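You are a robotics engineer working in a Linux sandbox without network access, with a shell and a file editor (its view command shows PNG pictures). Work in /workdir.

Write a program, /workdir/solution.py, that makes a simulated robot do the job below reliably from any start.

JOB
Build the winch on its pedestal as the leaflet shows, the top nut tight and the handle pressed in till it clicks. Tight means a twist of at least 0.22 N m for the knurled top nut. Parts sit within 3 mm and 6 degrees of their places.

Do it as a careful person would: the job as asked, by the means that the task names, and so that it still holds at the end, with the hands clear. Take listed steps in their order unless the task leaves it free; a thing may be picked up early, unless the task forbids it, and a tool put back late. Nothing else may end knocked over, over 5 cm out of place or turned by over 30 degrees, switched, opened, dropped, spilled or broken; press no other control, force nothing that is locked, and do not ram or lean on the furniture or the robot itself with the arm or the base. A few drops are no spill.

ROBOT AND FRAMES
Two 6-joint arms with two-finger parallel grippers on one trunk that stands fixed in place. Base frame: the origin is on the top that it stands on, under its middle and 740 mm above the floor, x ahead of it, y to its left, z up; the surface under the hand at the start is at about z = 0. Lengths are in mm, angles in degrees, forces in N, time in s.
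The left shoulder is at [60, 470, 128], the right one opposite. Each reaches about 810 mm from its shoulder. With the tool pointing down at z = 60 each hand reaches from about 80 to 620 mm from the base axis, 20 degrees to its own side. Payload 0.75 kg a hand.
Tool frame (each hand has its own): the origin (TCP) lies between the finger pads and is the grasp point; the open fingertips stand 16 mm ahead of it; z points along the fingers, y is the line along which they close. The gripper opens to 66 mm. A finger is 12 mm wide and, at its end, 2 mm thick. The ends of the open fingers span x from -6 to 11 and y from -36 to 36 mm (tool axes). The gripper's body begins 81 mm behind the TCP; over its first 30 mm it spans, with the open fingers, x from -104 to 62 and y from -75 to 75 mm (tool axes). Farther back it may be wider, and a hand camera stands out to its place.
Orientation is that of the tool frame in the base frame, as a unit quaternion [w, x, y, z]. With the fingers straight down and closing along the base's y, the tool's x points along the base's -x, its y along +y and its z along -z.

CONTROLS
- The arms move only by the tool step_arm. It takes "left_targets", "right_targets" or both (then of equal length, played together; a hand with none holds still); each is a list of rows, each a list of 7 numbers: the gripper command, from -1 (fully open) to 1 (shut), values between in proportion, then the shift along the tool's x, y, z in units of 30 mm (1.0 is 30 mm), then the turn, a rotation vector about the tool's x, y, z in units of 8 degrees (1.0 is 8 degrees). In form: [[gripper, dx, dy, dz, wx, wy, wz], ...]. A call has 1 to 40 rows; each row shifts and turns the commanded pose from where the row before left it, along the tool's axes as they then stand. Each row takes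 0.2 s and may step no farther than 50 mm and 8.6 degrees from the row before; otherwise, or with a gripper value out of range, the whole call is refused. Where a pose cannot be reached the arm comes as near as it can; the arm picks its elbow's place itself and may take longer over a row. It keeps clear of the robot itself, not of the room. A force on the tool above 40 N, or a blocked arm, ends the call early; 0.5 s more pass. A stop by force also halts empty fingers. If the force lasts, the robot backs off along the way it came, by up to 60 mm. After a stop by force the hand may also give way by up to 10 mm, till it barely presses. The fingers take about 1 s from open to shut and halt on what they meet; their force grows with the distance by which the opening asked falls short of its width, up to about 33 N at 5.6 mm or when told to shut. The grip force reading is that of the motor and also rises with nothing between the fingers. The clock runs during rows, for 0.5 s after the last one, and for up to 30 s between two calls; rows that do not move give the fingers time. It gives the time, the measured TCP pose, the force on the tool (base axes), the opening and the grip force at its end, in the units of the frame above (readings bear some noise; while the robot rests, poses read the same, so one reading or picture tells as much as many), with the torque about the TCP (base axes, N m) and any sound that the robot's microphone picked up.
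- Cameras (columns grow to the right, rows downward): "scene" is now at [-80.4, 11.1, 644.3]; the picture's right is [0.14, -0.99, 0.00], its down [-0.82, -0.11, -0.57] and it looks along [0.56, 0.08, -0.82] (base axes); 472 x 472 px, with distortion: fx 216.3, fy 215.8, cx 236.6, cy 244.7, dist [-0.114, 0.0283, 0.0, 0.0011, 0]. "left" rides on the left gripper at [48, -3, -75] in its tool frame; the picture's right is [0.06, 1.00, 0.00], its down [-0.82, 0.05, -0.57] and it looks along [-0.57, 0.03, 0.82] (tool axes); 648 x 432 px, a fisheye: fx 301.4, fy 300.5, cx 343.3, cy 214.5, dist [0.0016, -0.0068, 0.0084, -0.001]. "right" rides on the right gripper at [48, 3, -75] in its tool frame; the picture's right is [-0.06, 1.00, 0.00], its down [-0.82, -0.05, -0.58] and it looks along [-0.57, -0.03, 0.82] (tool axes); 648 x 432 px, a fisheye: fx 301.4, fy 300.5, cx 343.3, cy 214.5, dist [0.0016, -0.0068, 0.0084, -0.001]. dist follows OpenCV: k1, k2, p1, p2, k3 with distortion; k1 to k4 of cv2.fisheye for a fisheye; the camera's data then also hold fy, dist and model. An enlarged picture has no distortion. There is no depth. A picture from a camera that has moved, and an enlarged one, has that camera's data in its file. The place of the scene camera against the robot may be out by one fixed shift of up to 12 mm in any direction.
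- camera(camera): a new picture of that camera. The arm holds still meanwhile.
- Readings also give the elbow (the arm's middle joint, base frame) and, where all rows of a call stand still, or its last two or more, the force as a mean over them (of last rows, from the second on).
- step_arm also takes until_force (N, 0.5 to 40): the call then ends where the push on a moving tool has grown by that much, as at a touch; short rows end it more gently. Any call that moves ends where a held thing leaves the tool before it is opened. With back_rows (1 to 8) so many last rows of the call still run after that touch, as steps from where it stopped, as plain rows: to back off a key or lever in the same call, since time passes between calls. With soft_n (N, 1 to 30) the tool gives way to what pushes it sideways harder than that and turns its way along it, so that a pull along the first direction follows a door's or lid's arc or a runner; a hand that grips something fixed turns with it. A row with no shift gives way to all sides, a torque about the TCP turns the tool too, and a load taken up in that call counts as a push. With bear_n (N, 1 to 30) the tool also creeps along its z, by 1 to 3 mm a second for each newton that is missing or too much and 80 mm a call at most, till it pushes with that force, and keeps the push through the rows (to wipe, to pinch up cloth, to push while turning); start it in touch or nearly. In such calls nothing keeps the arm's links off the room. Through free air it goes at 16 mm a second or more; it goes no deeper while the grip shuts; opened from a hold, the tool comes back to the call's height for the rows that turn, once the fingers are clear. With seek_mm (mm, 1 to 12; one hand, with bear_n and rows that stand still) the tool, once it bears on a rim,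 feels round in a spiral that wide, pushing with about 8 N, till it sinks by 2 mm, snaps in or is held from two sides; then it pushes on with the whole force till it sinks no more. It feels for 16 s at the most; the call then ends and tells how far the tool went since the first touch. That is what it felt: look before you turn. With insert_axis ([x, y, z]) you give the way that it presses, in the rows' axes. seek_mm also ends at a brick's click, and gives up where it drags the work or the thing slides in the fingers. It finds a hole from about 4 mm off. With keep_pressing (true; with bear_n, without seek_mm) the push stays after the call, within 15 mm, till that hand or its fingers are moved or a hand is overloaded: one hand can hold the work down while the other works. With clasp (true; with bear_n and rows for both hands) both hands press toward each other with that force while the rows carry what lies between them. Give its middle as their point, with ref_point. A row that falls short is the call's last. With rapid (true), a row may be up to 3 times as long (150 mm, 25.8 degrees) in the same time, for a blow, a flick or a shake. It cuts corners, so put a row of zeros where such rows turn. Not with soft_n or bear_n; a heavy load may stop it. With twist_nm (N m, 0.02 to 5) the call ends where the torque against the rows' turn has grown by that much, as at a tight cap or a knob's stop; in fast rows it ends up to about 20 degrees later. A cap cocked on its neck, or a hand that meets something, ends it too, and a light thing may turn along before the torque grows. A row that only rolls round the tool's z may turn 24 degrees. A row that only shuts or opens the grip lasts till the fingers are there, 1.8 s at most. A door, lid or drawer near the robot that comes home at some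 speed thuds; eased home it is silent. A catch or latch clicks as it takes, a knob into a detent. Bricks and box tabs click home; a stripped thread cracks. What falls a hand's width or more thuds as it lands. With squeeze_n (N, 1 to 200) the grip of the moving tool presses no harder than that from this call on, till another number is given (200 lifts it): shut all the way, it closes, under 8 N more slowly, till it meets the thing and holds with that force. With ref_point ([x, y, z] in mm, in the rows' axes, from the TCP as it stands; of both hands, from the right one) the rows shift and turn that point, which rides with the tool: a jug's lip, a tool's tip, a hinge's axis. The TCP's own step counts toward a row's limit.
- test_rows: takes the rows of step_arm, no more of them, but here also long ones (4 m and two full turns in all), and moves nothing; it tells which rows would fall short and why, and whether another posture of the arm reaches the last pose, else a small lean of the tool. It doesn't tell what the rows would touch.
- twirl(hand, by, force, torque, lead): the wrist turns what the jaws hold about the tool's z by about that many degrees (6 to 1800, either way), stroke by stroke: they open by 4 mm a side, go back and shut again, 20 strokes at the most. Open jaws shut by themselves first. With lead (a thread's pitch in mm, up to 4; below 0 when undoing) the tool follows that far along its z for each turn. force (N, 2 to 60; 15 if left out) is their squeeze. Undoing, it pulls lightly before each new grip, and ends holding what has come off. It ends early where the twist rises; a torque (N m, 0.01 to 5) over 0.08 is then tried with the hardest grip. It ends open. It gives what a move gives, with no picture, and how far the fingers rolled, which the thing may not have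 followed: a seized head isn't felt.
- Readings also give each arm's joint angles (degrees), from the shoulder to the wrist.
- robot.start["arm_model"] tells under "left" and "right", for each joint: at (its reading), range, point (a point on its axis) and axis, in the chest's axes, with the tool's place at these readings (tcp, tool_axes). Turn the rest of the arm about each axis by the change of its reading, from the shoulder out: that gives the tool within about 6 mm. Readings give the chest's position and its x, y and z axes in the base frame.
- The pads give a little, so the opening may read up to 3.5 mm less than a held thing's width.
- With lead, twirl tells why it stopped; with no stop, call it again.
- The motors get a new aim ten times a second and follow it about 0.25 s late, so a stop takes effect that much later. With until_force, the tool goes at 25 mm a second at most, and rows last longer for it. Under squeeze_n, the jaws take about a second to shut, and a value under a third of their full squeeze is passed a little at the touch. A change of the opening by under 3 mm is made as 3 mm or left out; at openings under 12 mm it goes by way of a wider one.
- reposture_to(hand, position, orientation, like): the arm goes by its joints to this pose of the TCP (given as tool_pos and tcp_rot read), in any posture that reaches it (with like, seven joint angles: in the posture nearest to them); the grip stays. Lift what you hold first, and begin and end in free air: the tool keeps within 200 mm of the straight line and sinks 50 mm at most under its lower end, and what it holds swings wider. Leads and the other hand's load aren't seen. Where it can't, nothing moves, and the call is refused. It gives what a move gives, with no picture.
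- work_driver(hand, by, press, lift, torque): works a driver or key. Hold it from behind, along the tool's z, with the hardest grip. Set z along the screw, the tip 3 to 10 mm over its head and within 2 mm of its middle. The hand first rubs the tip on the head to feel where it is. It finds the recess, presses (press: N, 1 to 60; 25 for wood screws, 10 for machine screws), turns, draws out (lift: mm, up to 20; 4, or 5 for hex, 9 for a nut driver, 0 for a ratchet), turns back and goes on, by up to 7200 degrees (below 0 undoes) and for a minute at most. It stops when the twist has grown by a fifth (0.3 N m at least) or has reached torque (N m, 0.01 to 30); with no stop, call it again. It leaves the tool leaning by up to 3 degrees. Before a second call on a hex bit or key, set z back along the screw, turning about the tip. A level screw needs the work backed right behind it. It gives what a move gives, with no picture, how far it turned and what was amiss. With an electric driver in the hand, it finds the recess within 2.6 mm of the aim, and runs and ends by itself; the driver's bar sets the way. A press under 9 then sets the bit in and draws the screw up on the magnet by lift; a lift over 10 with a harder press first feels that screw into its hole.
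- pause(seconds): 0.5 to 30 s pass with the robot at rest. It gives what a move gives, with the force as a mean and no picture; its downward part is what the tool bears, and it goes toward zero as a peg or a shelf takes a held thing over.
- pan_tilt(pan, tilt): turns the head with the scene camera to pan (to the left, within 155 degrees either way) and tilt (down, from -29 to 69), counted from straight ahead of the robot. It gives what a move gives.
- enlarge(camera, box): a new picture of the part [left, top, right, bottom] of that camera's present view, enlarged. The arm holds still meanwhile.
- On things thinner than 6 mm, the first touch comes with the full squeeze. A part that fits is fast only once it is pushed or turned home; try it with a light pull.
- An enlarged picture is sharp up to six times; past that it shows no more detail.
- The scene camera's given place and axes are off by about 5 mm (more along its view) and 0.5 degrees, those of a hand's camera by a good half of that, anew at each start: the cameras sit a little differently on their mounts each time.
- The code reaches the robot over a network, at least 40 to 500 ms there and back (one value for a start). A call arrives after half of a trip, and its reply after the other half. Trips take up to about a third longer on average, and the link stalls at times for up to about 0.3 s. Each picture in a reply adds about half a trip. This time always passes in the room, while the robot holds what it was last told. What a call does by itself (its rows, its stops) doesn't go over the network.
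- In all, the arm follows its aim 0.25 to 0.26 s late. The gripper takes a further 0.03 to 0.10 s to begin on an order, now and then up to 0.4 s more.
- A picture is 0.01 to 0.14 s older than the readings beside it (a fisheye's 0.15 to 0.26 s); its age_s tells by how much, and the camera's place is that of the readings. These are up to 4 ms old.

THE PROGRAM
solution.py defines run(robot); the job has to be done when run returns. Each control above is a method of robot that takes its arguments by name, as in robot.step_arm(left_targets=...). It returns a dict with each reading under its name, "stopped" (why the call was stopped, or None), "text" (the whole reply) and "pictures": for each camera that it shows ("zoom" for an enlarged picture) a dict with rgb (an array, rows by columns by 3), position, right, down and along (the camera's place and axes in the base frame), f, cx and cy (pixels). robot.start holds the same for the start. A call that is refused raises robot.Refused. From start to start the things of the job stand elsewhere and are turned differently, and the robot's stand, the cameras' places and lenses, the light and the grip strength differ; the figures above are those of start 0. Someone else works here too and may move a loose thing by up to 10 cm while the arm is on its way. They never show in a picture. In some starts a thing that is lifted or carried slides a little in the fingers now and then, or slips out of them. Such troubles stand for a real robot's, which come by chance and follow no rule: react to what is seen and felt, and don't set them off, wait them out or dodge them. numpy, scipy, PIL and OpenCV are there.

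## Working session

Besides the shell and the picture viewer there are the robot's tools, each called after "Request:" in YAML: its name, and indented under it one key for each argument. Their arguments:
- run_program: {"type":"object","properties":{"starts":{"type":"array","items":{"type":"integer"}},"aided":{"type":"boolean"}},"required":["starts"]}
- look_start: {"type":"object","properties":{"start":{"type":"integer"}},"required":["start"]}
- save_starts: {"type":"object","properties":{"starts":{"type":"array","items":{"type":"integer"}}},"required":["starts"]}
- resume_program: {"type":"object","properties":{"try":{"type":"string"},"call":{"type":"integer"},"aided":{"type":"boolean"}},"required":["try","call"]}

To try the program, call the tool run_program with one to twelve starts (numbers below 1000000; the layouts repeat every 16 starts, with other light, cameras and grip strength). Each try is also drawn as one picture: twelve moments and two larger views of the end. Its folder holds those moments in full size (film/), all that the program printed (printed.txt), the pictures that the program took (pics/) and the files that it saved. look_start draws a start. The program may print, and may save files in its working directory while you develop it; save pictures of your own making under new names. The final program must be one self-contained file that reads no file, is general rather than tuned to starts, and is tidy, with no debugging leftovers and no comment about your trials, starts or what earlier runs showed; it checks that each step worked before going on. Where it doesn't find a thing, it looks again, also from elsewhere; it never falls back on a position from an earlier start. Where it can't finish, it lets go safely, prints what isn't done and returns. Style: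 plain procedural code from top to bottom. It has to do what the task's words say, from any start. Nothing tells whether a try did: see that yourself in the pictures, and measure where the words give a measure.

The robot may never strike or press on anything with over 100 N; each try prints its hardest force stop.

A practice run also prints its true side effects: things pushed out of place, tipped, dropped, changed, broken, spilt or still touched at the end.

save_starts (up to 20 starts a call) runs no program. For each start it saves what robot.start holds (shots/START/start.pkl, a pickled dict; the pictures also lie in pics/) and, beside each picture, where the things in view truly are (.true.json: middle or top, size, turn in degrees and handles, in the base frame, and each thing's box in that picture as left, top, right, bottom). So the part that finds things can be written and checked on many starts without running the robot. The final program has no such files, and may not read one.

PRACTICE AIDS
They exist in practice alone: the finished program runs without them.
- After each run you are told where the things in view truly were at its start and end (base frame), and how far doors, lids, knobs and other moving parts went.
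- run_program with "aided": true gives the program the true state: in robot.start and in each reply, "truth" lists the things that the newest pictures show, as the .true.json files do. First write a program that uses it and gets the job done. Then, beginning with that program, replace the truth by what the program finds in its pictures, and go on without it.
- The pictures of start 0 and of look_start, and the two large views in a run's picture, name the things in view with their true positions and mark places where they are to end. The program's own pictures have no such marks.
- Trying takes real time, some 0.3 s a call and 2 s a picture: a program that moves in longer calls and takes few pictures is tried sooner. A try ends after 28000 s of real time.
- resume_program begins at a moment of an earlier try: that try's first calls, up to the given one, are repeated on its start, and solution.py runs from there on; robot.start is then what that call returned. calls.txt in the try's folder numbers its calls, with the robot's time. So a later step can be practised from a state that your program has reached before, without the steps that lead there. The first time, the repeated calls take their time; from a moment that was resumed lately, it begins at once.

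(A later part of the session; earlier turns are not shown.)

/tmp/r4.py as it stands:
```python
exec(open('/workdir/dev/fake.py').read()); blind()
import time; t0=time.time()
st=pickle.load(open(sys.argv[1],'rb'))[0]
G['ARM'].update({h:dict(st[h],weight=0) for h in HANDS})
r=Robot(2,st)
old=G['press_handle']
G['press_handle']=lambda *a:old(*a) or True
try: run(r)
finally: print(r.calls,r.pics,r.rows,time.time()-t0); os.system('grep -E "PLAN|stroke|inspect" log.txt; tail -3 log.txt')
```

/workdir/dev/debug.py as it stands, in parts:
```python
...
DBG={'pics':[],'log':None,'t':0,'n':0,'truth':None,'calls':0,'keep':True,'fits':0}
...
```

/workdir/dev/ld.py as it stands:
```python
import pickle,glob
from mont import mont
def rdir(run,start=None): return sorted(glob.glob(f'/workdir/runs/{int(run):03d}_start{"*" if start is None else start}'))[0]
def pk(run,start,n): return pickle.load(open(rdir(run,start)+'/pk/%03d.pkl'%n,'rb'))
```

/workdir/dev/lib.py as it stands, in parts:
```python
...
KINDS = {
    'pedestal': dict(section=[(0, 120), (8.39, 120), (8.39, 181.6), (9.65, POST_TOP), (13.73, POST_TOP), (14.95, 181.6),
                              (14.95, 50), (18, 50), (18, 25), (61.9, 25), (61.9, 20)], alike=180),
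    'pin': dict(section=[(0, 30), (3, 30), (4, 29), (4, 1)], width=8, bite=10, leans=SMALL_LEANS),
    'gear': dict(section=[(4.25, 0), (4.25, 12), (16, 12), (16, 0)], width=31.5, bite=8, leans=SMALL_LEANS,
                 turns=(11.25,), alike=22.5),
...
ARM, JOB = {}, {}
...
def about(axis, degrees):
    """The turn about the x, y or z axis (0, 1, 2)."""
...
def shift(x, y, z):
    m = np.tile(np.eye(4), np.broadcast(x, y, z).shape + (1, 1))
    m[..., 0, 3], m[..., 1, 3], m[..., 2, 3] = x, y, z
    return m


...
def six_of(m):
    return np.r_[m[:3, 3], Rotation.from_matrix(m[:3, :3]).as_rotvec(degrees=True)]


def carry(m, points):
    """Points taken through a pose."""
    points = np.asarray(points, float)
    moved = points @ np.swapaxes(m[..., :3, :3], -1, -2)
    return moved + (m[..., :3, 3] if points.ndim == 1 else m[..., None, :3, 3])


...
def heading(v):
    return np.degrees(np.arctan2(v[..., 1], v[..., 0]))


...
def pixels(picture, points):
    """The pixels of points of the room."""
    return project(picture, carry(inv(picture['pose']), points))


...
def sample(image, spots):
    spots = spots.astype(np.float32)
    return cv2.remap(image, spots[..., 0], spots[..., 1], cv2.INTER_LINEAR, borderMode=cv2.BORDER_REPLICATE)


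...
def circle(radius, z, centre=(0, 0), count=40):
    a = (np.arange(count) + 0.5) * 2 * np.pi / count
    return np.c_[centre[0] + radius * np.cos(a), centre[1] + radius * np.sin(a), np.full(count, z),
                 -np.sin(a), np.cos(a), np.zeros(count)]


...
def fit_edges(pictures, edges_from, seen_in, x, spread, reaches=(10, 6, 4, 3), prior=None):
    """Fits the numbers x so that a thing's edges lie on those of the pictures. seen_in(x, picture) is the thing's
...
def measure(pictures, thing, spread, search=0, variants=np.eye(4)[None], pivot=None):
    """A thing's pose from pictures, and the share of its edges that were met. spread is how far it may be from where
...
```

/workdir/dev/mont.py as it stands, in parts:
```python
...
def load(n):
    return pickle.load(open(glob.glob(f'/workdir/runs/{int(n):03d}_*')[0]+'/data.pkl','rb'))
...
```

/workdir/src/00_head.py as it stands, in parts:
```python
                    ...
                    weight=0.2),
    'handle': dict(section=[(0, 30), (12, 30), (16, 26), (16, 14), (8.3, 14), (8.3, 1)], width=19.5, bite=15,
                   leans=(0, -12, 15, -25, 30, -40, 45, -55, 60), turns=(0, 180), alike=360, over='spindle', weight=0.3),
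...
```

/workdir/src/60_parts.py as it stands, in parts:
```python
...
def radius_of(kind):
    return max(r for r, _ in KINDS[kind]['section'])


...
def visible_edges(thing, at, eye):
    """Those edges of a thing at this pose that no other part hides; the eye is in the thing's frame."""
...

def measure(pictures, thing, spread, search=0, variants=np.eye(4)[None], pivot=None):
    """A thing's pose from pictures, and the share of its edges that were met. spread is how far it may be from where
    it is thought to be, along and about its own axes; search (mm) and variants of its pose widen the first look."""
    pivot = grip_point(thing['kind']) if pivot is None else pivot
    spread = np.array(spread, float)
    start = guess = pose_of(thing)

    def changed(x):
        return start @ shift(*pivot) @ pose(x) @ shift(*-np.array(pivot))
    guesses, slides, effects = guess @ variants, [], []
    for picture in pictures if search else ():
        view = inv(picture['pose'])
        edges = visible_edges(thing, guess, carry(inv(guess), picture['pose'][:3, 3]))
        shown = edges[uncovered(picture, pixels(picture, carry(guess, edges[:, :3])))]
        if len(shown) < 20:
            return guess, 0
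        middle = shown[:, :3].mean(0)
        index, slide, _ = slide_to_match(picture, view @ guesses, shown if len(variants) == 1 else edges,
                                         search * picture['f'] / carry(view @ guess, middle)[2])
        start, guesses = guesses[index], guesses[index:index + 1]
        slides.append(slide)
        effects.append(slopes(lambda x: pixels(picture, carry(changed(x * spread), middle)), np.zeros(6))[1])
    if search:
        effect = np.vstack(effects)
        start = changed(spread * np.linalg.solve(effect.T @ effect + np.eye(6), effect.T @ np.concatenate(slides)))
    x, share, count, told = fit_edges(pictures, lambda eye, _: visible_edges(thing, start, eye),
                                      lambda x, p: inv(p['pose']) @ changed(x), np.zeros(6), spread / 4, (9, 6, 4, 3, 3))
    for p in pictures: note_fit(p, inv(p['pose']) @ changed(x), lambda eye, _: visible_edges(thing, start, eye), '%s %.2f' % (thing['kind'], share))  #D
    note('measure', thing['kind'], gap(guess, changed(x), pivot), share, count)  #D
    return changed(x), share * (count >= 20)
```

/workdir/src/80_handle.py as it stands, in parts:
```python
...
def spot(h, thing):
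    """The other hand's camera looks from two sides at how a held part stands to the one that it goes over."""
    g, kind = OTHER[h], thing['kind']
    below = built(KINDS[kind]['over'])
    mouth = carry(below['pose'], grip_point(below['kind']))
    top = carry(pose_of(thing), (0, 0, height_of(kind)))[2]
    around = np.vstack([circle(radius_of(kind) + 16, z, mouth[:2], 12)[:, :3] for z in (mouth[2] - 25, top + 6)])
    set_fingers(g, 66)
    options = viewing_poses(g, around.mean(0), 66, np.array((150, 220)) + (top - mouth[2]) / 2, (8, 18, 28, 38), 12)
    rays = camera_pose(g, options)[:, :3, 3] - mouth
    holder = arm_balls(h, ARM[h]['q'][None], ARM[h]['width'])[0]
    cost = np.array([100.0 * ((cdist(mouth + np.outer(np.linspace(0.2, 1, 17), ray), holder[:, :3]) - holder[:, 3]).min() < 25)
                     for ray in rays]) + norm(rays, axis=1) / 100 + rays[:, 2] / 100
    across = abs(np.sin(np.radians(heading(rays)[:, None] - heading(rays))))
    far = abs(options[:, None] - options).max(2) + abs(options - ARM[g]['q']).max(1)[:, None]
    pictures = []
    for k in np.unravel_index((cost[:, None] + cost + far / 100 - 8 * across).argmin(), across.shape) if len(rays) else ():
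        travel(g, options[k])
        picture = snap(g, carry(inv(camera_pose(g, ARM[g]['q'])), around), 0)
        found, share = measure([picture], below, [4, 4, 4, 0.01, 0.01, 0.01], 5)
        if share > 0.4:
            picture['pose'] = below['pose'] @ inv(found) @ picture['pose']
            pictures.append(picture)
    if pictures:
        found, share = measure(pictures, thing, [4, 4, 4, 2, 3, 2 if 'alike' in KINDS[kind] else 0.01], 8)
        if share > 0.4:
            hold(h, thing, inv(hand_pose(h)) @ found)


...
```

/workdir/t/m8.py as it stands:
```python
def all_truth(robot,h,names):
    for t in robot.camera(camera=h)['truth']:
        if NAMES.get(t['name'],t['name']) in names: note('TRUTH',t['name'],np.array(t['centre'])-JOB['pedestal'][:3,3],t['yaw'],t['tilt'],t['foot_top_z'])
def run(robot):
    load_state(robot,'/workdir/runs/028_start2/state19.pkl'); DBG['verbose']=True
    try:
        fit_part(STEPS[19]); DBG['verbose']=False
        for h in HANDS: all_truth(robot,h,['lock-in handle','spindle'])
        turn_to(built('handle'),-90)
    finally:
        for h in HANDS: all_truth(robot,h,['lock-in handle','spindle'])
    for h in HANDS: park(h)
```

```bash
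cd /workdir && cut -c1-200 runs/030_start2/log.txt | sed -n '18,130p'
```

```text
[ 127   20 p3] measure handle [ 0.81 -0.27  0.58  0.62  0.02  0.26] 0.94 117
[ 127   20 p3]   settle 0 [ 4.68  1.42  9.05  0.17 -0.47  0.52]
[ 129   21 p3]     creep [ 0.26 -0.    1.25  0.49 -0.56 -0.  ] [ 0.13 -0.14  1.46  0.47 -0.66 -0.14] [ 0.05  0.33 -0.3  -0.04  0.18  0.01]
[ 129   21 p3]   settle 1 [0.91 0.63 1.43 0.58 0.22 0.12]
[ 134   25 p4] measure spindle [ 0.07  1.62  0.4  -0.   -0.   -0.  ] 0.51 160
[ 140   29 p5] measure spindle [-2.58  1.2   0.35  0.   -0.   -0.  ] 0.61 160
[ 140   29 p5] measure handle [ 1.62 -4.21  3.42  1.42 -0.36  0.2 ] 0.39 288
[ 143   30 p5]   settle 0 [ 1.06 -0.56 -2.02  0.04  0.02  0.23]
[ 144   31 p5]     creep [-0.   -0.37  0.25 -0.   -0.   -0.33] [ 0.05 -0.67  0.74 -0.1   0.5  -0.22] [ 0.05  0.37 -0.54  0.07  0.12 -0.1 ]
[ 144   31 p5]   settle 1 [-1.4   3.72 -1.2   0.59  0.17 -0.03]
[ 146   31 p5]     creep [-0.    0.62 -1.09 -0.   -0.   -0.  ] [-0.    0.86 -1.42  0.02  0.06  0.03] [ 0.05  0.25 -0.37  0.07  0.12 -0.1 ]
[ 146   31 p5]   settle 2 [ 0.56 -0.78 -0.33  0.14 -0.01 -0.01]
[ 148   32 p5]     creep [-0.   -0.2   0.23 -0.   -0.   -0.  ] [ 0.   -0.17  0.49  0.08 -0.23  0.  ] [ 0.05  0.22 -0.5   0.07  0.3  -0.1 ]
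[ 148   32 p5]   settle 3 [ 0.   -0.36 -1.59  0.19  0.1  -0.02]
[ 149   33 p5]     creep [-0.   -0.17 -0.   -0.   -0.   -0.  ] [-0.   -0.36  0.27 -0.01 -0.22 -0.27] [ 0.05  0.31 -0.85  0.07  0.47  0.15]
[ 149   33 p5]   settle 4 [-0.51 -0.47  0.62 -0.11 -0.02 -0.27]
[ 151   33 p5]     creep [-0.   -0.   -0.   -0.   -0.    0.29] [-0.03 -0.08  0.13  0.09  0.04  0.1 ] [ 0.05  0.74 -1.13 -0.04  0.47  0.33]
[ 151   33 p5]   settle 5 [-0.69  0.25  0.45 -0.06  0.08 -0.17]
[ 152   34 p5]     creep [-0.    0.16 -0.17 -0.   -0.    0.24] [ 0.    0.27 -0.35  0.19 -0.11  0.47] [ 0.05  0.68 -1.04 -0.2   0.58  0.22]
[ 152   34 p5]   settle 6 [-0.01 -1.03  0.16 -0.28  0.16  0.25]
[ 154   35 p5]     creep [-0.   -0.13  0.22 -0.   -0.    0.17] [ 0.   -0.03  0.14 -0.16  0.52  0.33] [ 0.05  0.59 -0.96 -0.05  0.18  0.13]
[ 154   35 p5]   settle 7 [ 0.11  2.21 -1.4   0.38  0.25  0.6 ]
[ 156   36 p5]     creep [-0.    0.18 -0.47 -0.   -0.   -0.46] [ 0.06  0.2  -0.54 -0.08  0.25 -0.04] [ 0.05  0.57 -0.92 -0.05 -0.01 -0.28]
[ 156   36 p5]   settle 8 [ 0.1   1.31 -0.13  0.33  0.15  0.51]
[ 157   36 p5]     creep [-0.    0.15 -0.25 -0.   -0.   -0.29] [ 0.02  0.04 -0.32 -0.11  0.06 -0.62] [ 0.05  0.68 -0.89  0.07 -0.01 -0.12]
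[ 157   36 p5]   settle 9 [-0.4  -0.22  1.67  0.14 -0.   -0.1 ]
[ 157   36 p5] over 9 [-0.4  -0.22  1.67  0.14 -0.   -0.1 ]
[ 159   37 p5]     creep [-0.    0.28 -0.   -0.   -0.    0.24] [-0.03  0.04  0.19  0.17 -0.24  0.11] [ 0.05  0.92 -1.2  -0.09  0.17  0.  ]
[ 159   37 p5]   press [-0.43 -0.7  16.7   0.08  0.14  0.  ] [ 1.01  0.09 -0.52] [ 1.  -0.3 -2.6]
[ 161   38 p5]     creep [-0.   -0.    0.5  -0.   -0.29  0.28] [ 0.02  0.05  0.15 -0.07 -0.29  0.34] [ 0.05  0.92 -0.84 -0.09  0.18 -0.02]
[ 161   38 p5]   press [ 0.62 -0.86 15.78  0.04  0.03  0.35] [ 0.57  0.94 -3.  ] [ 0.3  0.4 -1.6]
[ 162   38 p5]     creep [-0.   -0.    0.41 -0.   -0.   -0.  ] [ 0.01 -0.17  0.53 -0.1   0.05 -0.03] [ 0.05  1.34 -0.91  0.06  0.14 -0.05]
[ 162   38 p5]   press [ 0.07  0.99 13.87  0.44  0.11  0.33] [ 0.32 -0.27 -6.88] [-1.4  2.7 -4.1]
[ 164   39 p5]     creep [-0.    0.29 -0.   -0.   -0.   -0.26] [ 0.    0.57 -0.36 -0.01 -0.2  -0.02] [ 0.05  0.79 -0.5   0.07  0.21 -0.34]
[ 164   39 p5]   press [ 1.12 -1.45 10.98  0.44  0.1   0.32] [-1.08  1.28 -4.15] [-0.3  1.9 -2.2]
[ 165   40 p5]     creep [-0.   -0.    0.47 -0.   -0.   -0.  ] [ 0.03 -0.1   0.53 -0.01 -0.27 -0.  ] [ 0.05  1.18 -0.71  0.07  0.31 -0.24]
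[ 165   40 p5]   press [ 0.68 -1.08  8.83  0.6   0.16  0.3 ] [-0.64  0.78 -6.96] [-0.3  0.9 -0.6]
[ 167   41 p5]     creep [-0.   -0.    0.42 -0.   -0.   -0.  ] [ 0.02 -0.03  0.18 -0.01 -0.15 -0.15] [ 0.05  0.86 -0.58  0.07  0.24  0.02]
[ 167   41 p5]   press [ 0.33 -1.44  8.12  0.6   0.17  0.15] [-0.41  1.68 -4.39] [-0.2 -0.3 -1.9]
[ 169   42 p5]     creep [-0.   -0.    0.44 -0.   -0.   -0.  ] [-0.03  0.1   0.08  0.07  0.22 -0.01] [ 0.05  0.34 -0.38  0.07 -0.05 -0.05]
[ 169   42 p5]   press [-0.13 -0.5   6.04  0.94  0.39  0.14] [-0.58  1.72  0.04] [-1.4  3.7 -4.2]
[ 170   43 p5]     creep [-0.   -0.    0.5  -0.   -0.28 -0.  ] [ 0.01 -0.03  0.27  0.06 -0.31 -0.21] [ 0.05  0.34 -0.14  0.07 -0.03  0.17]
[ 170   43 p5]   press [-0.61 -1.44  5.04  0.83  0.43 -0.08] [-0.5   2.72 -1.6 ] [-0.5  0.5 -2.7]
[ 172   44 p5]     creep [-0.   -0.    0.41 -0.24 -0.   -0.  ] [ 0.07  0.01  0.19 -0.33 -0.22  0.07] [ 0.05  0.41 -0.09  0.11  0.14  0.1 ]
[ 172   44 p5]   press [ 0.35 -1.33  4.19  0.96  0.13  0.  ] [-1.1   3.22 -3.13] [ 1.5 -3.2 -1.3]
[ 173   45 p5]     creep [-0.   -0.    0.42 -0.   -0.   -0.  ] [-0.04  0.04  0.31  0.06 -0.1  -0.15] [ 0.05  0.54 -0.34  0.09  0.18  0.18]
[ 173   45 p5]   press [ 0.06 -1.09  1.77  1.15  0.3  -0.12] [-0.61  2.76 -2.71] [-0.3  0.  -3.1]
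[ 187   53 p5]   settle 0 [ 0.49 -1.4  -4.32 -0.56  0.19 -0.03]
[ 189   54 p5]     creep [-0.   -0.18 -0.43  0.31 -0.   -0.  ] [-0.04 -0.14 -0.18  0.46  0.18 -0.07] [ 0.07 -0.08 -0.11 -0.19  0.03  0.2 ]
[ 189   54 p5]   settle 1 [-0.91 -0.98 -2.04 -0.2   0.46  0.1 ]
[ 190   54 p5]     creep [-0.  -0.  -0.4 -0.  -0.  -0. ] [ 0.04 -0.08  0.09 -0.2  -0.18  0.1 ] [ 0.07  0.26 -0.75 -0.02  0.18  0.04]
[ 190   54 p5]   settle 2 [-0.43 -0.98 -1.75 -0.15  0.23 -0.  ]
[ 192   55 p5]   push 4 [ 0.46  0.66 15.52] [2.3 2.3 1.8] [-0.6  0.  -2.2] [-0.47 -1.56  1.87]
[ 193   56 p5]   push 8 [ 0.46  0.73 13.04] [2.4 3.1 4.1] [ 0.   0.  -1.9] [-0.47 -1.56  1.87]
[ 194   56 p5]   push 12 [ 0.45  0.77 13.1 ] [1.4 2.1 6.5] [-0.4  1.7 -2.2] [-0.47 -1.56  1.87]
[ 195   57 p5]   push 16 [ 0.42  0.81 13.07] [1.4 1.3 7.3] [ 0.7  0.8 -2.5] [-0.57 -1.56  1.87]
[ 196   58 p5]   push 20 [ 0.43  0.77 13.04] [ 1.8  2.2 10.4] [ 0.   0.3 -2.4] [-0.57 -1.56  1.87]
[ 198   59 p5]   push 24 [ 0.45  0.75 13.07] [ 1.1  1.3 12. ] [-1.   1.2 -1.8] [-0.57 -1.56  1.87]
[ 199   60 p5]   push 28 [ 0.43  0.84 13.12] [ 1.   0.3 14.2] [ 0.1  0.8 -1.2] [-0.57 -1.56  1.87]
[ 200   60 p5]   push 32 [ 0.64  0.59 13.09] [ 0.   0.8 15. ] [-0.4  1.  -2.3] [-0.4  -1.29  1.87]
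[ 201   61 p5]   push 36 [ 0.7   0.68 13.14] [-0.7 -0.9 18.2] [-0.2  2.1 -0.7] [-0.4  -1.29  1.87]
[ 202   62 p5]   push 40 [ 0.8   0.79 13.1 ] [-1.2 -3.5 20.3] [ 0.   1.4 -2.9] [-0.4  -1.29  1.87]
[ 208   67 p6] measure handle [-0.13  0.03  1.14 -4.73 -4.41  0.19] 0.92 121
[ 208   67 p6]   settle 0 [ 0.79 -2.9  21.56 -4.95 -4.61 -0.06]
[ 211   68 p6]     creep [-0.73  1.88 -0.12  1.55  2.16 -0.24] [-0.53  1.8   0.03  1.5   1.74 -0.35] [-0.16  0.77 -1.04  0.11  0.41 -0.07]
[ 211   68 p6]   settle 1 [-2.35 -0.47 -1.25 -2.3  -1.84 -0.4 ]
[ 212   69 p6]     creep [-0.41  0.67 -1.21  0.44  1.21 -0.  ] [-0.32  0.76 -1.53  0.59  1.56 -0.28] [-0.25  0.72 -0.88  0.04  0.23  0.19]
[ 212   69 p6]   settle 2 [-2.71  0.52 -1.64 -1.84 -1.   -0.62]
[ 214   69 p6]     creep [-0.    0.64 -1.13 -0.    0.72  0.7 ] [-0.05  0.75 -1.2   0.09  0.74  0.78] [-0.25  0.67 -0.84 -0.07  0.23  0.14]
[ 214   69 p6]   settle 3 [-0.84  0.79 -2.57 -1.51 -0.91  0.12]
[ 216   70 p6]     creep [-0.    0.4  -0.94 -0.    0.73 -0.  ] [ 0.03  0.82 -1.44 -0.14  1.1   0.08] [-0.25  0.46 -0.59  0.06  0.04 -0.01]
[ 216   70 p6]   settle 4 [-0.35  0.69 -3.09 -1.01 -0.87  0.13]
[ 223   75 p7] measure spindle [-1.13  1.25 -0.05 -0.   -0.   -0.  ] 0.52 164
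[ 230   79 p8] measure spindle [ 1.11  1.39  0.03 -0.   -0.   -0.  ] 0.68 158
[ 230   79 p8] measure handle [ 0.16 -3.37 -8.95 -1.62 -1.56  0.51] 0.27 373
[ 233   80 p8]   settle 0 [-1.47  1.11  4.2   0.14 -0.03 -0.2 ]
[ 235   81 p8]     creep [-0.    0.66 -0.41 -0.   -0.    0.38] [-0.01  0.73 -0.54 -0.   -0.36  0.11] [-0.25  0.52 -0.53  0.15 -0.1   0.26]
[ 235   81 p8]   settle 1 [ 0.38 -2.08  0.78 -0.   -0.11 -0.06]
[ 236   82 p8]     creep [-0.   -0.31  0.61 -0.   -0.    0.22] [-0.04 -0.42  0.81  0.18 -0.22  0.22] [-0.25  0.57 -0.63 -0.01  0.07  0.27]
[ 236   82 p8]   settle 2 [-0.27 -0.46  0.14  0.1   0.09  0.15]
[ 238   82 p8]     creep [-0.  -0.  -0.  -0.  -0.   0.2] [ 0.01  0.07 -0.17  0.01  0.27  0.04] [-0.25  0.57 -0.33 -0.01 -0.13  0.42]
[ 238   82 p8]   settle 3 [-0.63  0.04  0.18  0.25  0.15  0.15]
[ 239   83 p8]     creep [-0.   -0.   -0.   -0.   -0.    0.15] [ 0.    0.    0.1  -0.04 -0.22  0.48] [-0.25  0.57 -0.59 -0.01  0.04  0.26]
[ 239   83 p8]   settle 4 [ 0.57  0.34 -0.13  0.22  0.01  0.65]
[ 241   83 p8]     creep [-0.   -0.   -0.   -0.   -0.   -0.29] [-0.04 -0.18  0.32  0.07 -0.37 -0.04] [-0.25  1.06 -0.96 -0.01  0.29  0.01]
[ 241   83 p8]   settle 5 [ 0.82 -0.11  0.22 -0.03 -0.01  0.65]
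[ 243   84 p8]     creep [-0.   -0.13  0.23 -0.   -0.   -0.33] [-0.03  0.08  0.29 -0.08 -0.34 -0.47] [-0.25  0.86 -0.99 -0.01  0.52  0.07]
[ 243   84 p8]   settle 6 [ 0.93 -1.34 -1.87 -0.04  0.    0.27]
[ 244   85 p8]     creep [-0.   -0.44  0.41 -0.   -0.   -0.  ] [-0.02 -0.13  0.31 -0.11  0.22 -0.06] [-0.25  0.55 -0.89  0.11  0.35  0.07]
[ 244   85 p8]   settle 7 [ 0.66  0.5  -2.87  0.37  0.08  0.25]
[ 246   86 p8]     creep [-0.   -0.26 -0.   -0.   -0.   -0.39] [-0.01 -0.02 -0.04  0.05  0.18 -0.38] [-0.25  0.31 -0.89  0.11  0.2   0.06]
[ 246   86 p8]   settle 8 [-0.38  0.38 -2.67  0.4   0.22 -0.14]
[ 248   86 p8]     creep [-0.   -0.   -0.31 -0.   -0.   -0.  ] [-0.01  0.05 -0.63  0.13 -0.16  0.12] [-0.25  0.31 -0.73 -0.02  0.34 -0.1 ]
[ 248   86 p8]   settle 9 [ 0.28 -1.65  1.06 -0.31  0.01 -0.05]
[ 249   87 p8]     creep [-0.   -0.21  0.49 -0.   -0.    0.19] [ 0.03 -0.77  0.76 -0.26  0.25  0.04] [-0.25  0.59 -0.86  0.18  0.16  0.04]
[ 249   87 p8]   settle 10 [-0.54  2.32  3.77  0.01 -0.12  0.03]
[ 251   88 p8]     creep [-0.    0.68 -0.49 -0.   -0.   -0.2 ] [-0.02  0.6  -0.35  0.03 -0.14 -0.4 ] [-0.25  0.66 -0.99  0.18  0.29  0.14]
[ 251   88 p8]   settle 11 [-0.15 -0.37  0.11  0.04  0.   -0.34]
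[ 251   88 p8] over 11 [-0.15 -0.37  0.11  0.04  0.   -0.34]
[ 253   88 p8]     creep [-0.   -0.    0.51 -0.   -0.23 -0.  ] [-0.04 -0.03  0.95  0.13 -0.25  0.01] [-0.25  0.66 -1.21  0.04  0.3   0.14]
[ 253   88 p8]   press [-0.83  0.75 11.1   0.6   0.39 -0.31] [ 0.71 -0.17  1.48] [-0.8 -1.1 -2.4]
[ 254   89 p8]     creep [-0.   -0.    0.61 -0.   -0.67  0.2 ] [ 0.   -0.03  0.67 -0.   -0.67  0.33] [-0.25  0.66 -1.24  0.04  0.3   0.07]
[ 254   89 p8]   press [0.15 0.37 8.05 0.61 0.35 0.06] [ 0.63 -0.35  1.68] [ 0.5 -0.4 -2.2]
[ 256   90 p8]     creep [-0.    0.28 -0.   -0.   -0.   -0.  ] [-0.02  0.29 -0.31 -0.    0.18 -0.01] [-0.25  0.66 -0.88  0.04  0.15  0.07]
[ 256   90 p8]   press [0.47 0.06 6.8  0.76 0.41 0.06] [ 0.52 -0.11 -0.4 ] [-1.6  2.6 -2.8]
[ 257   91 p8]     creep [-0.   -0.    0.51 -0.   -0.26 -0.19] [-0.01  0.05  0.47  0.05 -0.42 -0.08] [-0.25  0.66 -0.84  0.04  0.23 -0.03]
[ 257   91 p8]   press [ 0.42 -0.7   3.82  0.82  0.52 -0.  ] [ 0.18  0.1  -0.8 ] [-0.4  0.9 -2.2]
[ 259   92 p8]     creep [-0.   -0.    0.41 -0.   -0.   -0.  ] [-0.03  0.01  0.27 -0.01  0.04  0.06] [-0.25  0.66 -0.7   0.04  0.23 -0.03]
[ 259   92 p8]   press [0.5  0.36 1.9  1.13 0.64 0.08] [ 0.04  0.39 -1.67] [-0.4  0.2 -2.8]
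[ 261   93 p8]     creep [-0.    0.17 -0.   -0.   -0.   -0.22] [ 0.02  0.01  0.29 -0.05 -0.12 -0.28] [-0.25  0.82 -1.06  0.04  0.35  0.  ]
[ 261   93 p8]   press [-0.08  0.12  0.14  1.27  0.71 -0.19] [ 0.34 -0.09 -1.22] [-1.5  3.3 -2.6]
[ 269   97 p8]   settle 0 [ 0.91 -1.37 -0.84 -0.32 -0.14  0.  ]
[ 271   98 p8]     creep [-0.   -0.   -0.15  0.4  -0.   -0.  ] [-0.01 -0.14  0.54  0.24 -0.41 -0.13] [ 0.07  0.2  -0.41  0.08  0.29  0.11]
```

```bash
cd /workdir && cat dev/fm.py && python dev/fm.py 30 2 3:9 && ls -la v/a.png
```

```text
"""python dev/fm.py RUN START n n n ... : montage of fit pictures (or raw where there is no fit)"""
import sys,os,cv2,numpy as np,pickle; sys.path.insert(0,'/workdir/dev')
from ld import *
a=[x for x in sys.argv[1:] if not x.startswith('-')]; d=rdir(a[0],int(a[1])); ns=[]
for x in a[2:]: ns+=list(range(int(x.split(':')[0]),int(x.split(':')[1])+1)) if ':' in x else [int(x)]
ims=[]
for n in ns:
    f=d+'/fit/%03d.jpg'%n
    if os.path.exists(f) and '-raw' not in sys.argv: ims.append(cv2.imread(f)[:,:,::-1])
    else:
        im=(255*(pickle.load(open(d+'/pk/%03d.pkl'%n,'rb'))['rgb']/255.)**.7).astype(np.uint8); cv2.putText(im,str(n),(3,16),0,0.6,(255,255,0),1,cv2.LINE_AA); ims.append(im)
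cols=1 if len(ims)==1 else 2 if len(ims)<=4 else 3 if len(ims)<=9 else 4 if len(ims)<=16 else 5 if len(ims)<=25 else 6
mont(ims,cols,min(648,1400//cols))
-rw-r--r-- 1 agent agent 1757278 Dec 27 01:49 v/a.png
```

View /workdir/v/a.png

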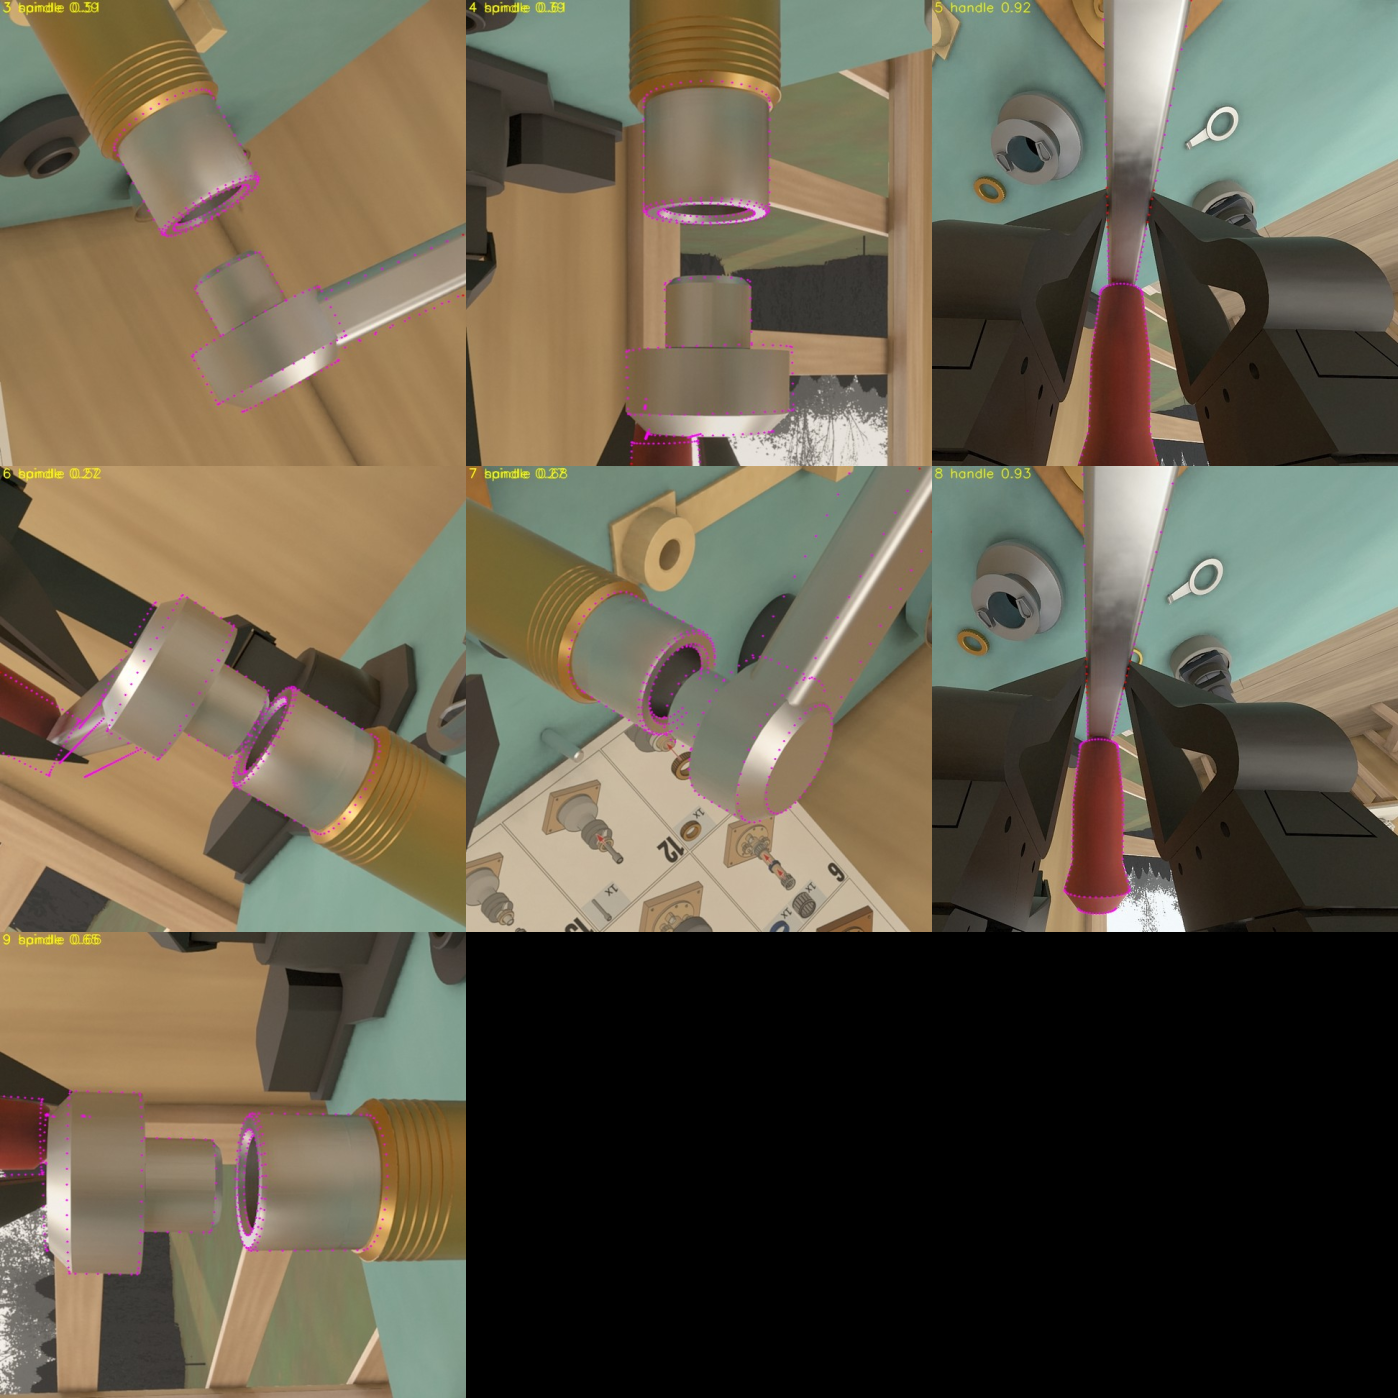

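```bash
cd /workdir && cat dev/ld.py; cat > dev/sec2.py <<'EOF'
"""(r,z) edge profile along the silhouette of a round part, from low views"""
import sys; sys.path.insert(0,'/workdir/dev')
from ld import *
import lib; from lib import *
DBG['draw']=False; DBG['log']=open('/dev/null','w'); DBG['t0']=0
A,J,_=pickle.load(open('/workdir/runs/028_start2/state19.pkl','rb')); JOB.update(J); ARM.update(A)
sp=[t for t in JOB['things'] if t['kind']=='spindle'][0]; hd=[t for t in JOB['things'] if t['kind']=='handle'][0]
old=lib.part_edges
def near(kind,eye):
    e=old(kind,eye); return e[e[:,0]<17] if kind=='handle' else e
lib.part_edges=near
ims=[]
for n in (3,4,9):
    p=pickle.load(open('/workdir/runs/030_start2/pk/%03d.pkl'%n,'rb'))
    f,s=measure([p],sp,[4,4,4,.01,.01,.01],5); p['pose']=sp['pose']@inv(f)@p['pose']
    hd.update(state='loose',pose=shift(330,-50,216)@about(2,135))
    f,s=measure([p],hd,[6,6,6,3,3,.01],10,pivot=(0,0,10)); print(n,s,six_of(f))
    eye=carry(inv(f),p['pose'][:3,3]); side=about(2,heading(eye)+90)[:3,0]
    rs,zs=np.meshgrid(np.arange(-20,20,1/12),np.arange(34,-4,-1/12))
    pts=rs[...,None]*side+zs[...,None]*np.array([0,0,1.])
    im=sample(p['rgb'],pixels(p,carry(f,pts.reshape(-1,3))).reshape(*rs.shape,2)).copy(); im=(255*(im/255.)**.7).astype(np.uint8)
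    for r,z in KINDS['handle']['section']:
        for s in (-1,1): cv2.circle(im,(int((s*r+20)*12),int((34-z)*12)),2,(255,0,255),-1)
    ims.append(im); print('elev',np.degrees(np.arctan2(eye[2]-15,norm(eye[:2]))))
cv2.imwrite('/workdir/v/a.png',np.hstack(ims)[:,:,::-1])
EOF
python dev/sec2.py
```

```text
import pickle,glob
from mont import mont
def rdir(run,start=None): return sorted(glob.glob(f'/workdir/runs/{int(run):03d}_start{"*" if start is None else start}'))[0]
def pk(run,start,n): return pickle.load(open(rdir(run,start)+'/pk/%03d.pkl'%n,'rb'))
3 0.7628865979381443 [333.9  -50.84 218.68  -0.06   0.23 135.  ]
elev 1.7023353204031426
4 0.8 [331.15 -51.42 219.33   0.19   0.26 135.  ]
elev 1.2567082422866178
9 0.7894736842105263 [330.37 -51.1  211.99  -1.33   1.32 134.99]
elev 3.408988763383363
```

View /workdir/v/a.png

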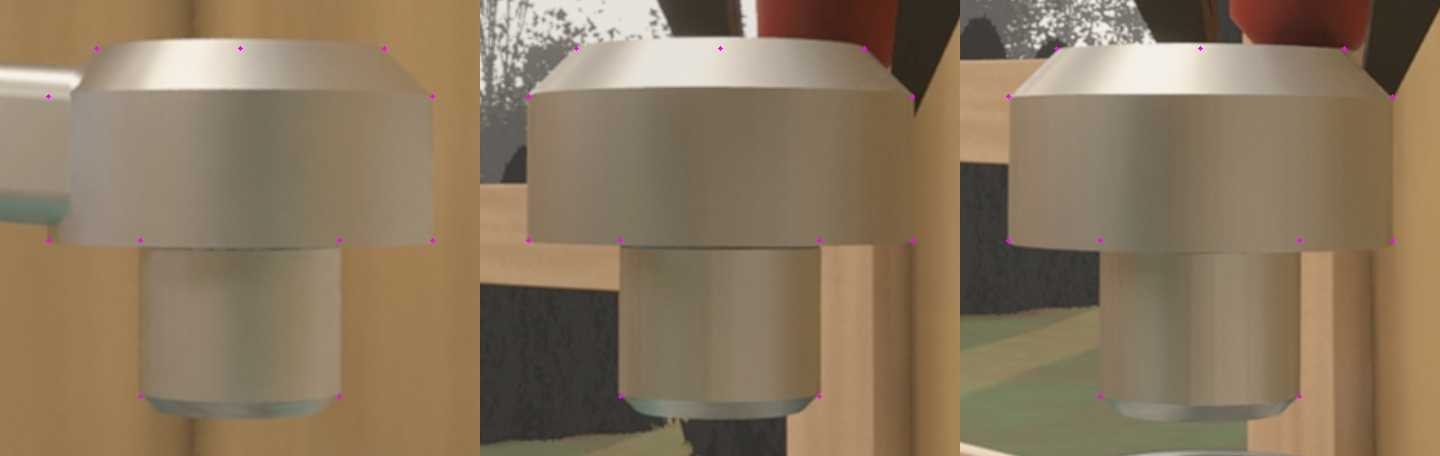

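```bash
cd /workdir && cat > dev/ed.py <<'EOF'
def sub(f,a,b,n=1):
    f='/workdir/'+f; s=open(f).read(); assert s.count(a)>=1,(f,a); open(f,'w').write(s.replace(a,b) if n==0 else s.replace(a,b,n))
def cut(f,a,b,new):
    """replace from marker a up to marker b (or the end)"""
    f='/workdir/'+f; s=open(f).read(); i=s.index(a); j=s.index(b,i+1) if b else len(s); open(f,'w').write(s[:i]+new+s[j:])
EOF
python - <<'EOF'
import sys; sys.path.insert(0,'/workdir/dev')
from ed import *
f='src/60_parts.py'
sub(f,"variants=np.eye(4)[None], pivot=None):","variants=np.eye(4)[None], pivot=None, within=999):")
sub(f,'''variants of its pose widen the first look."""''','''variants of its pose widen the first look.
    Only edges within so far of its axis count."""''')
sub(f,"""    guesses, slides, effects =""","""
    def edges_from(eye, picture=None):
        edges = visible_edges(thing, start, eye)
        return edges[norm(edges[:, :2], axis=1) < within]
    guesses, slides, effects =""")
sub(f,"        edges = visible_edges(thing, guess, carry(inv(guess), picture['pose'][:3, 3]))\n","        edges = edges_from(carry(inv(guess), picture['pose'][:3, 3]))\n")
sub(f,"""fit_edges(pictures, lambda eye, _: visible_edges(thing, start, eye),
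                                      lambda x, p: inv(p['pose']) @ changed(x), np.zeros(6), spread / 4, (9, 6, 4, 3, 3))""","""fit_edges(pictures, edges_from, lambda x, p: inv(p['pose']) @ changed(x), np.zeros(6),
                                      spread / 4, (9, 6, 4, 3, 3))""")
sub(f,"changed(x), lambda eye, _: visible_edges(thing, start, eye), '%s","changed(x), edges_from, '%s")
sub('src/80_handle.py',"2 if 'alike' in KINDS[kind] else 0.01], 8)","2 if 'alike' in KINDS[kind] else 0.01], 8,\n                               within=radius_of(kind) + 1)")
sub('src/00_head.py',"(8.3, 14), (8.3, 1)], width=19.5","(8.3, 14), (8.3, 1), (7, -0.4)], width=19.5")
sub('t/m8.py',"DBG['verbose']=True","")
EOF
python build.py t/aid.py t/m8.py && timeout 300 python /tmp/r4.py /workdir/runs/028_start2/state19.pkl | tail -1
```

```text
1796 lines
78 14 555 7.701891660690308
```

Request:
resume_program:
  try: "028_start2"
  call: 40
  aided: true

```text
start 2: the program crashed; ended at 262 s after 91 calls; force stops 0; side effects: none; picture: runs/031_start2/film.png
truly, at the start (base frame, mm): gear pin middle [319.0, -367.0, 15.0], turned 167.0 degrees; gear middle [540.0, -288.0, 6.0], turned -173.0 degrees; gear pin middle [545.0, 47.0, 15.0], turned -89.0 degrees; gear middle [507.0, -121.0, 6.0], turned -17.0 degrees; pawl middle [272.0, -248.0, 7.0], turned 91.0 degrees; pawl middle [344.0, -246.0, 7.0], turned 6.0 degrees; pawl middle [334.0, -152.0, 7.0], turned -161.0 degrees; pawl middle [250.0, -204.0, 7.0], turned -159.0 degrees; drum washer middle [445.0, -354.0, 15.0], turned -90.0 degrees; roller cage middle [441.0, 31.0, 12.0], turned -104.0 degrees; roller cage middle [139.0, -280.0, 12.0], turned -128.0 degrees; spacer middle [267.0, -442.0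, 5.0], turned -159.0 degrees; drum middle [299.0, 147.0, 50.0], turned 152.0 degrees; deep jaw middle [610.0, 273.0, 17.0], turned 4.0 degrees; stripper ring middle [88.0, 103.0, 5.0], turned 174.0 degrees; flat jaw middle [146.0, 311.0, 8.0], turned 63.0 degrees
truly, at the end (base frame, mm): gear middle [540.0, -288.0, 6.0], turned -173.0 degrees; gear middle [507.0, -121.0, 6.0], turned -17.0 degrees; pawl middle [344.0, -246.0, 7.0], turned 6.0 degrees; pawl middle [334.0, -152.0, 7.0], turned -161.0 degrees; drum washer middle [445.0, -354.0, 15.0], turned -90.0 degrees; roller cage middle [441.0, 31.0, 12.0], turned -104.0 degrees; roller cage middle [139.0, -280.0, 12.0], turned -128.0 degrees; spacer middle [267.0, -442.0, 5.0], turned -159.0 degrees; drum middle [299.0, 147.0, 50.0], turned 152.0 degrees; deep jaw middle [610.0, 273.0, 17.0], turned 4.0 degrees; stripper ring middle [88.0, 103.0, 5.0], turned 174.0 degrees; flat jaw middle [146.0, 311.0, 8.0], turned 63.0 degrees; feeder arm middle [134.0, -49.0, 5.0], turned 173.0 degrees; spindle middle [330.0, -50.0, 145.0], turned -158.0 degrees; knurled top nut middle [317.0, 301.0, 6.0], turned -107.0 degrees; lock-in handle middle [261.0, 19.0, 252.0], turned 135.0 degrees
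Traceback (most recent call last):
  File "solution.py", line 1792, in run
    turn_to(built('handle'),-90)
    ~~~~~~~^^^^^^^^^^^^^^^^^^^^^
  File "solution.py", line 1673, in turn_to
    if not inspect(stroke(thing, angle)[0], thing):
                   ~~~~~~^^^^^^^^^^^^^^
  File "solution.py", line 1650, in stroke
    grasp(h, thing, plan)
    ~~~~~^^^^^^^^^^^^^^^^
  File "solution.py", line 1434, in grasp
    raise Trouble('the fingers did not shut well on the %s' % kind)
<run_path>.Trouble: the fingers did not shut well on the handle
```

```bash
cd /workdir && cut -c1-200 runs/031_start2/log.txt; python dev/fm.py 31 2 5:6
```

```text
[   0    0 p0] PLAN handle [460. 140.   8.] left lean -4 score 40.9 {'seat_spin': -135.0, 'release': 2.0} 
[  92    5 p1] measure handle [ 1.98 -0.68 -0.36 -0.49 -0.33  0.11] 0.79 338
[  95    7 p2] measure handle [0.45 2.96 0.41 0.65 0.07 0.37] 0.79 199
[ 102    9 p2] at grip 2 [ 0.36 -0.48  0.27  0.22  0.04  0.04]
[ 104   10 p2] gripped handle 19.8 33.1 [ 0.18 -0.53  0.27  0.3   0.12  0.04]
[ 122   19 p3] measure handle [ 0.68 -0.19  0.78  0.3  -0.19  0.13] 0.95 119
[ 133   25 p4] measure spindle [-0.31  1.76  0.94 -0.   -0.   -0.  ] 0.5 163
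[ 139   29 p5] measure spindle [-2.39  1.3   0.12  0.   -0.   -0.  ] 0.66 160
[ 139   29 p5] measure handle [ 1.82 -2.91 -1.41  0.4  -1.33 -0.24] 0.42 211
[ 158   38 p5] over 10 [ 0.4  -0.04 -1.56  0.27 -0.24 -0.16]
[ 159   38 p5]   press [-1.52  1.78 14.    0.49  0.28  0.11] [ 1.76 -2.58 -7.26] [-2.2  3.5 -4.3]
[ 161   39 p5]   press [-0.23 -1.13 10.71  0.05  0.09  0.18] [ 0.8  -0.1  -2.32] [ 1.9 -2.4 -0.7]
[ 162   40 p5]   press [-0.25  0.69  8.22  0.51  0.26  0.42] [ 0.9  -0.36 -2.9 ] [-0.7  2.1 -3.9]
[ 164   41 p5]   press [-0.24  0.33  6.07  0.6   0.47  0.52] [ 1.13 -0.39 -3.23] [-0.4  0.5 -2.9]
[ 166   42 p5]   press [-0.08  0.68  4.31  0.86  0.49  0.5 ] [ 0.45 -0.73 -4.1 ] [-0.5  1.3 -3.8]
[ 167   43 p5]   press [-0.55  0.38  2.17  1.05  0.66  0.24] [ 0.45 -0.48 -3.71] [-0.4  1.1 -4. ]
[ 169   43 p5]   press [-0.44  1.07  0.94  1.45  0.75  0.24] [-0.   -0.82 -4.2 ] [-1.1  2.9 -4.2]
[ 171   44 p5]   press [ 0.14 -0.42  1.47  1.05  0.66  0.24] [ 0.31  0.04 -3.47] [ 0.7 -2.  -1.3]
[ 172   45 p5]   press [-0.37  0.3   1.04  1.35  0.79  0.24] [-0.24  1.08 -1.7 ] [-0.5  0.  -2.8]
[ 174   46 p5]   press [-0.24 -0.18  1.2   1.09  0.77  0.24] [ 0.25 -0.04 -8.88] [ 0.4 -1.7 -2. ]
[ 196   56 p5]   push 4 [ 0.97  0.51 17.18] [0.7 1.2 1.4] [-0.7  0.5 -2.5] [-0.37  0.58  1.16]
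[ 197   57 p5]   push 8 [ 1.15  0.58 12.37] [0.9 1.9 2.3] [ 0.4 -0.3 -2.1] [-0.37  0.58  1.16]
[ 198   58 p5]   push 12 [1.15 0.72 5.63] [1.7 2.8 0.6] [-1.2  0.6 -1.8] [-0.37  0.58  1.16]
[ 199   58 p5]   push 16 [1.37 1.18 3.56] [1.9 2.1 5.2] [ 0.6  0.1 -3.1] [-0.37  0.58  1.16]
[ 201   59 p5]   push 20 [1.39 1.21 3.51] [0.8 1.6 5.6] [ 0.2 -0.8 -2.6] [-0.27  0.68  1.16]
[ 202   60 p5]   push 24 [1.37 1.16 3.48] [1.3 2.2 7.2] [-0.7 -0.7 -3.8] [-0.26  0.68  1.06]
[ 203   60 p5]   push 28 [1.5  1.18 3.33] [ 1.9  0.7 10.1] [ 0.2  0.  -3.7] [-0.17  0.58  0.86]
[ 204   61 p5]   push 32 [1.58 0.97 3.17] [ 0.2 -0.1 10.4] [ 0.3 -1.  -6.3] [-0.07  0.6   0.93]
[ 205   62 p5]   push 36 [1.64 0.96 3.11] [-0.2 -2.2 13.6] [ 0.3 -0.5 -6. ] [0.03 0.6  0.73]
[ 207   63 p5]   push 40 [1.65 0.92 2.89] [-0.4 -2.2 15.8] [-0.6 -1.2 -6.2] [0.06 0.74 0.16]
[ 208   64 p5]   push 44 [1.62 0.96 2.81] [-0.5 -2.  16.9] [-0.9 -0.9 -7.9] [ 0.05  0.64 -0.04]
[ 209   64 p5]   push 48 [1.71 0.8  2.18] [-1.2 -5.3 18.9] [ 0.4  0.4 -9.8] [ 0.27  0.8  -0.73]
[ 210   65 p5]   push 52 [1.66 0.66 1.32] [-2.2 -5.4 23.7] [-0.3 -3.  -9.1] [ 0.16  0.7  -1.9 ]
[ 212   65 p5]   push 56 [1.73 0.65 0.56] [-4.  -6.6 25.2] [ 0.2 -1.6 -7.9] [ 0.16  0.6  -2.4 ]
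[ 213   66 p5]   push 60 [1.67 0.62 0.5 ] [-3.8 -8.  27.7] [ 0.3 -0.5 -8.5] [ 0.27  0.89 -2.7 ]
[ 214   67 p5] TEXT heard: snap
[ 214   67 p5]   push 64 [ 1.82  0.84 -0.13] [-4.3 -8.4 29.2] [ 1.  -1.5 -9.8] [ 0.12  0.41 -4.06]
[ 218   69 p5] in at attempt 0
[ 227   73 p6] measure handle [-1.21  1.08 -1.84 -0.12 -0.89  0.09] 0.72 384
[ 227   73 p6] inspect handle True [-0.59  1.17 -0.24 -0.12 -0.89  0.09]
[ 227   76 p6] TRUTH spindle [  0.   0. 145.] -158.0 1 [84.0, 206.0]
[ 227   76 p6] PLAN handle [330. -50. 192.] right lean -130 score 31.3 {'angle': 70.0} 
[ 242   81 p7] measure handle [-1.48 -0.18 -2.59 -0.65 -1.1   0.36] 0.72 105
[ 256   85 p7] at grip 6 [-0.14  0.89 -0.53 -0.25 -0.02  1.18]
[ 257   86 p7] gripped handle 12.5 33.3 [ 0.07  0.8   0.04 -0.01 -0.04  1.18]
[ 261   88 p7] TRUTH spindle [  0.   0. 145.] -158.0 1 [84.0, 206.0]
[ 261   89 p7] TRUTH spindle [  0.   0. 145.] -158.0 1 [84.0, 206.0]
[ 261   89 p7] TRUTH lock-in handle [-69.  69. 252.] 135.0 1 [190.0, 315.0]
```

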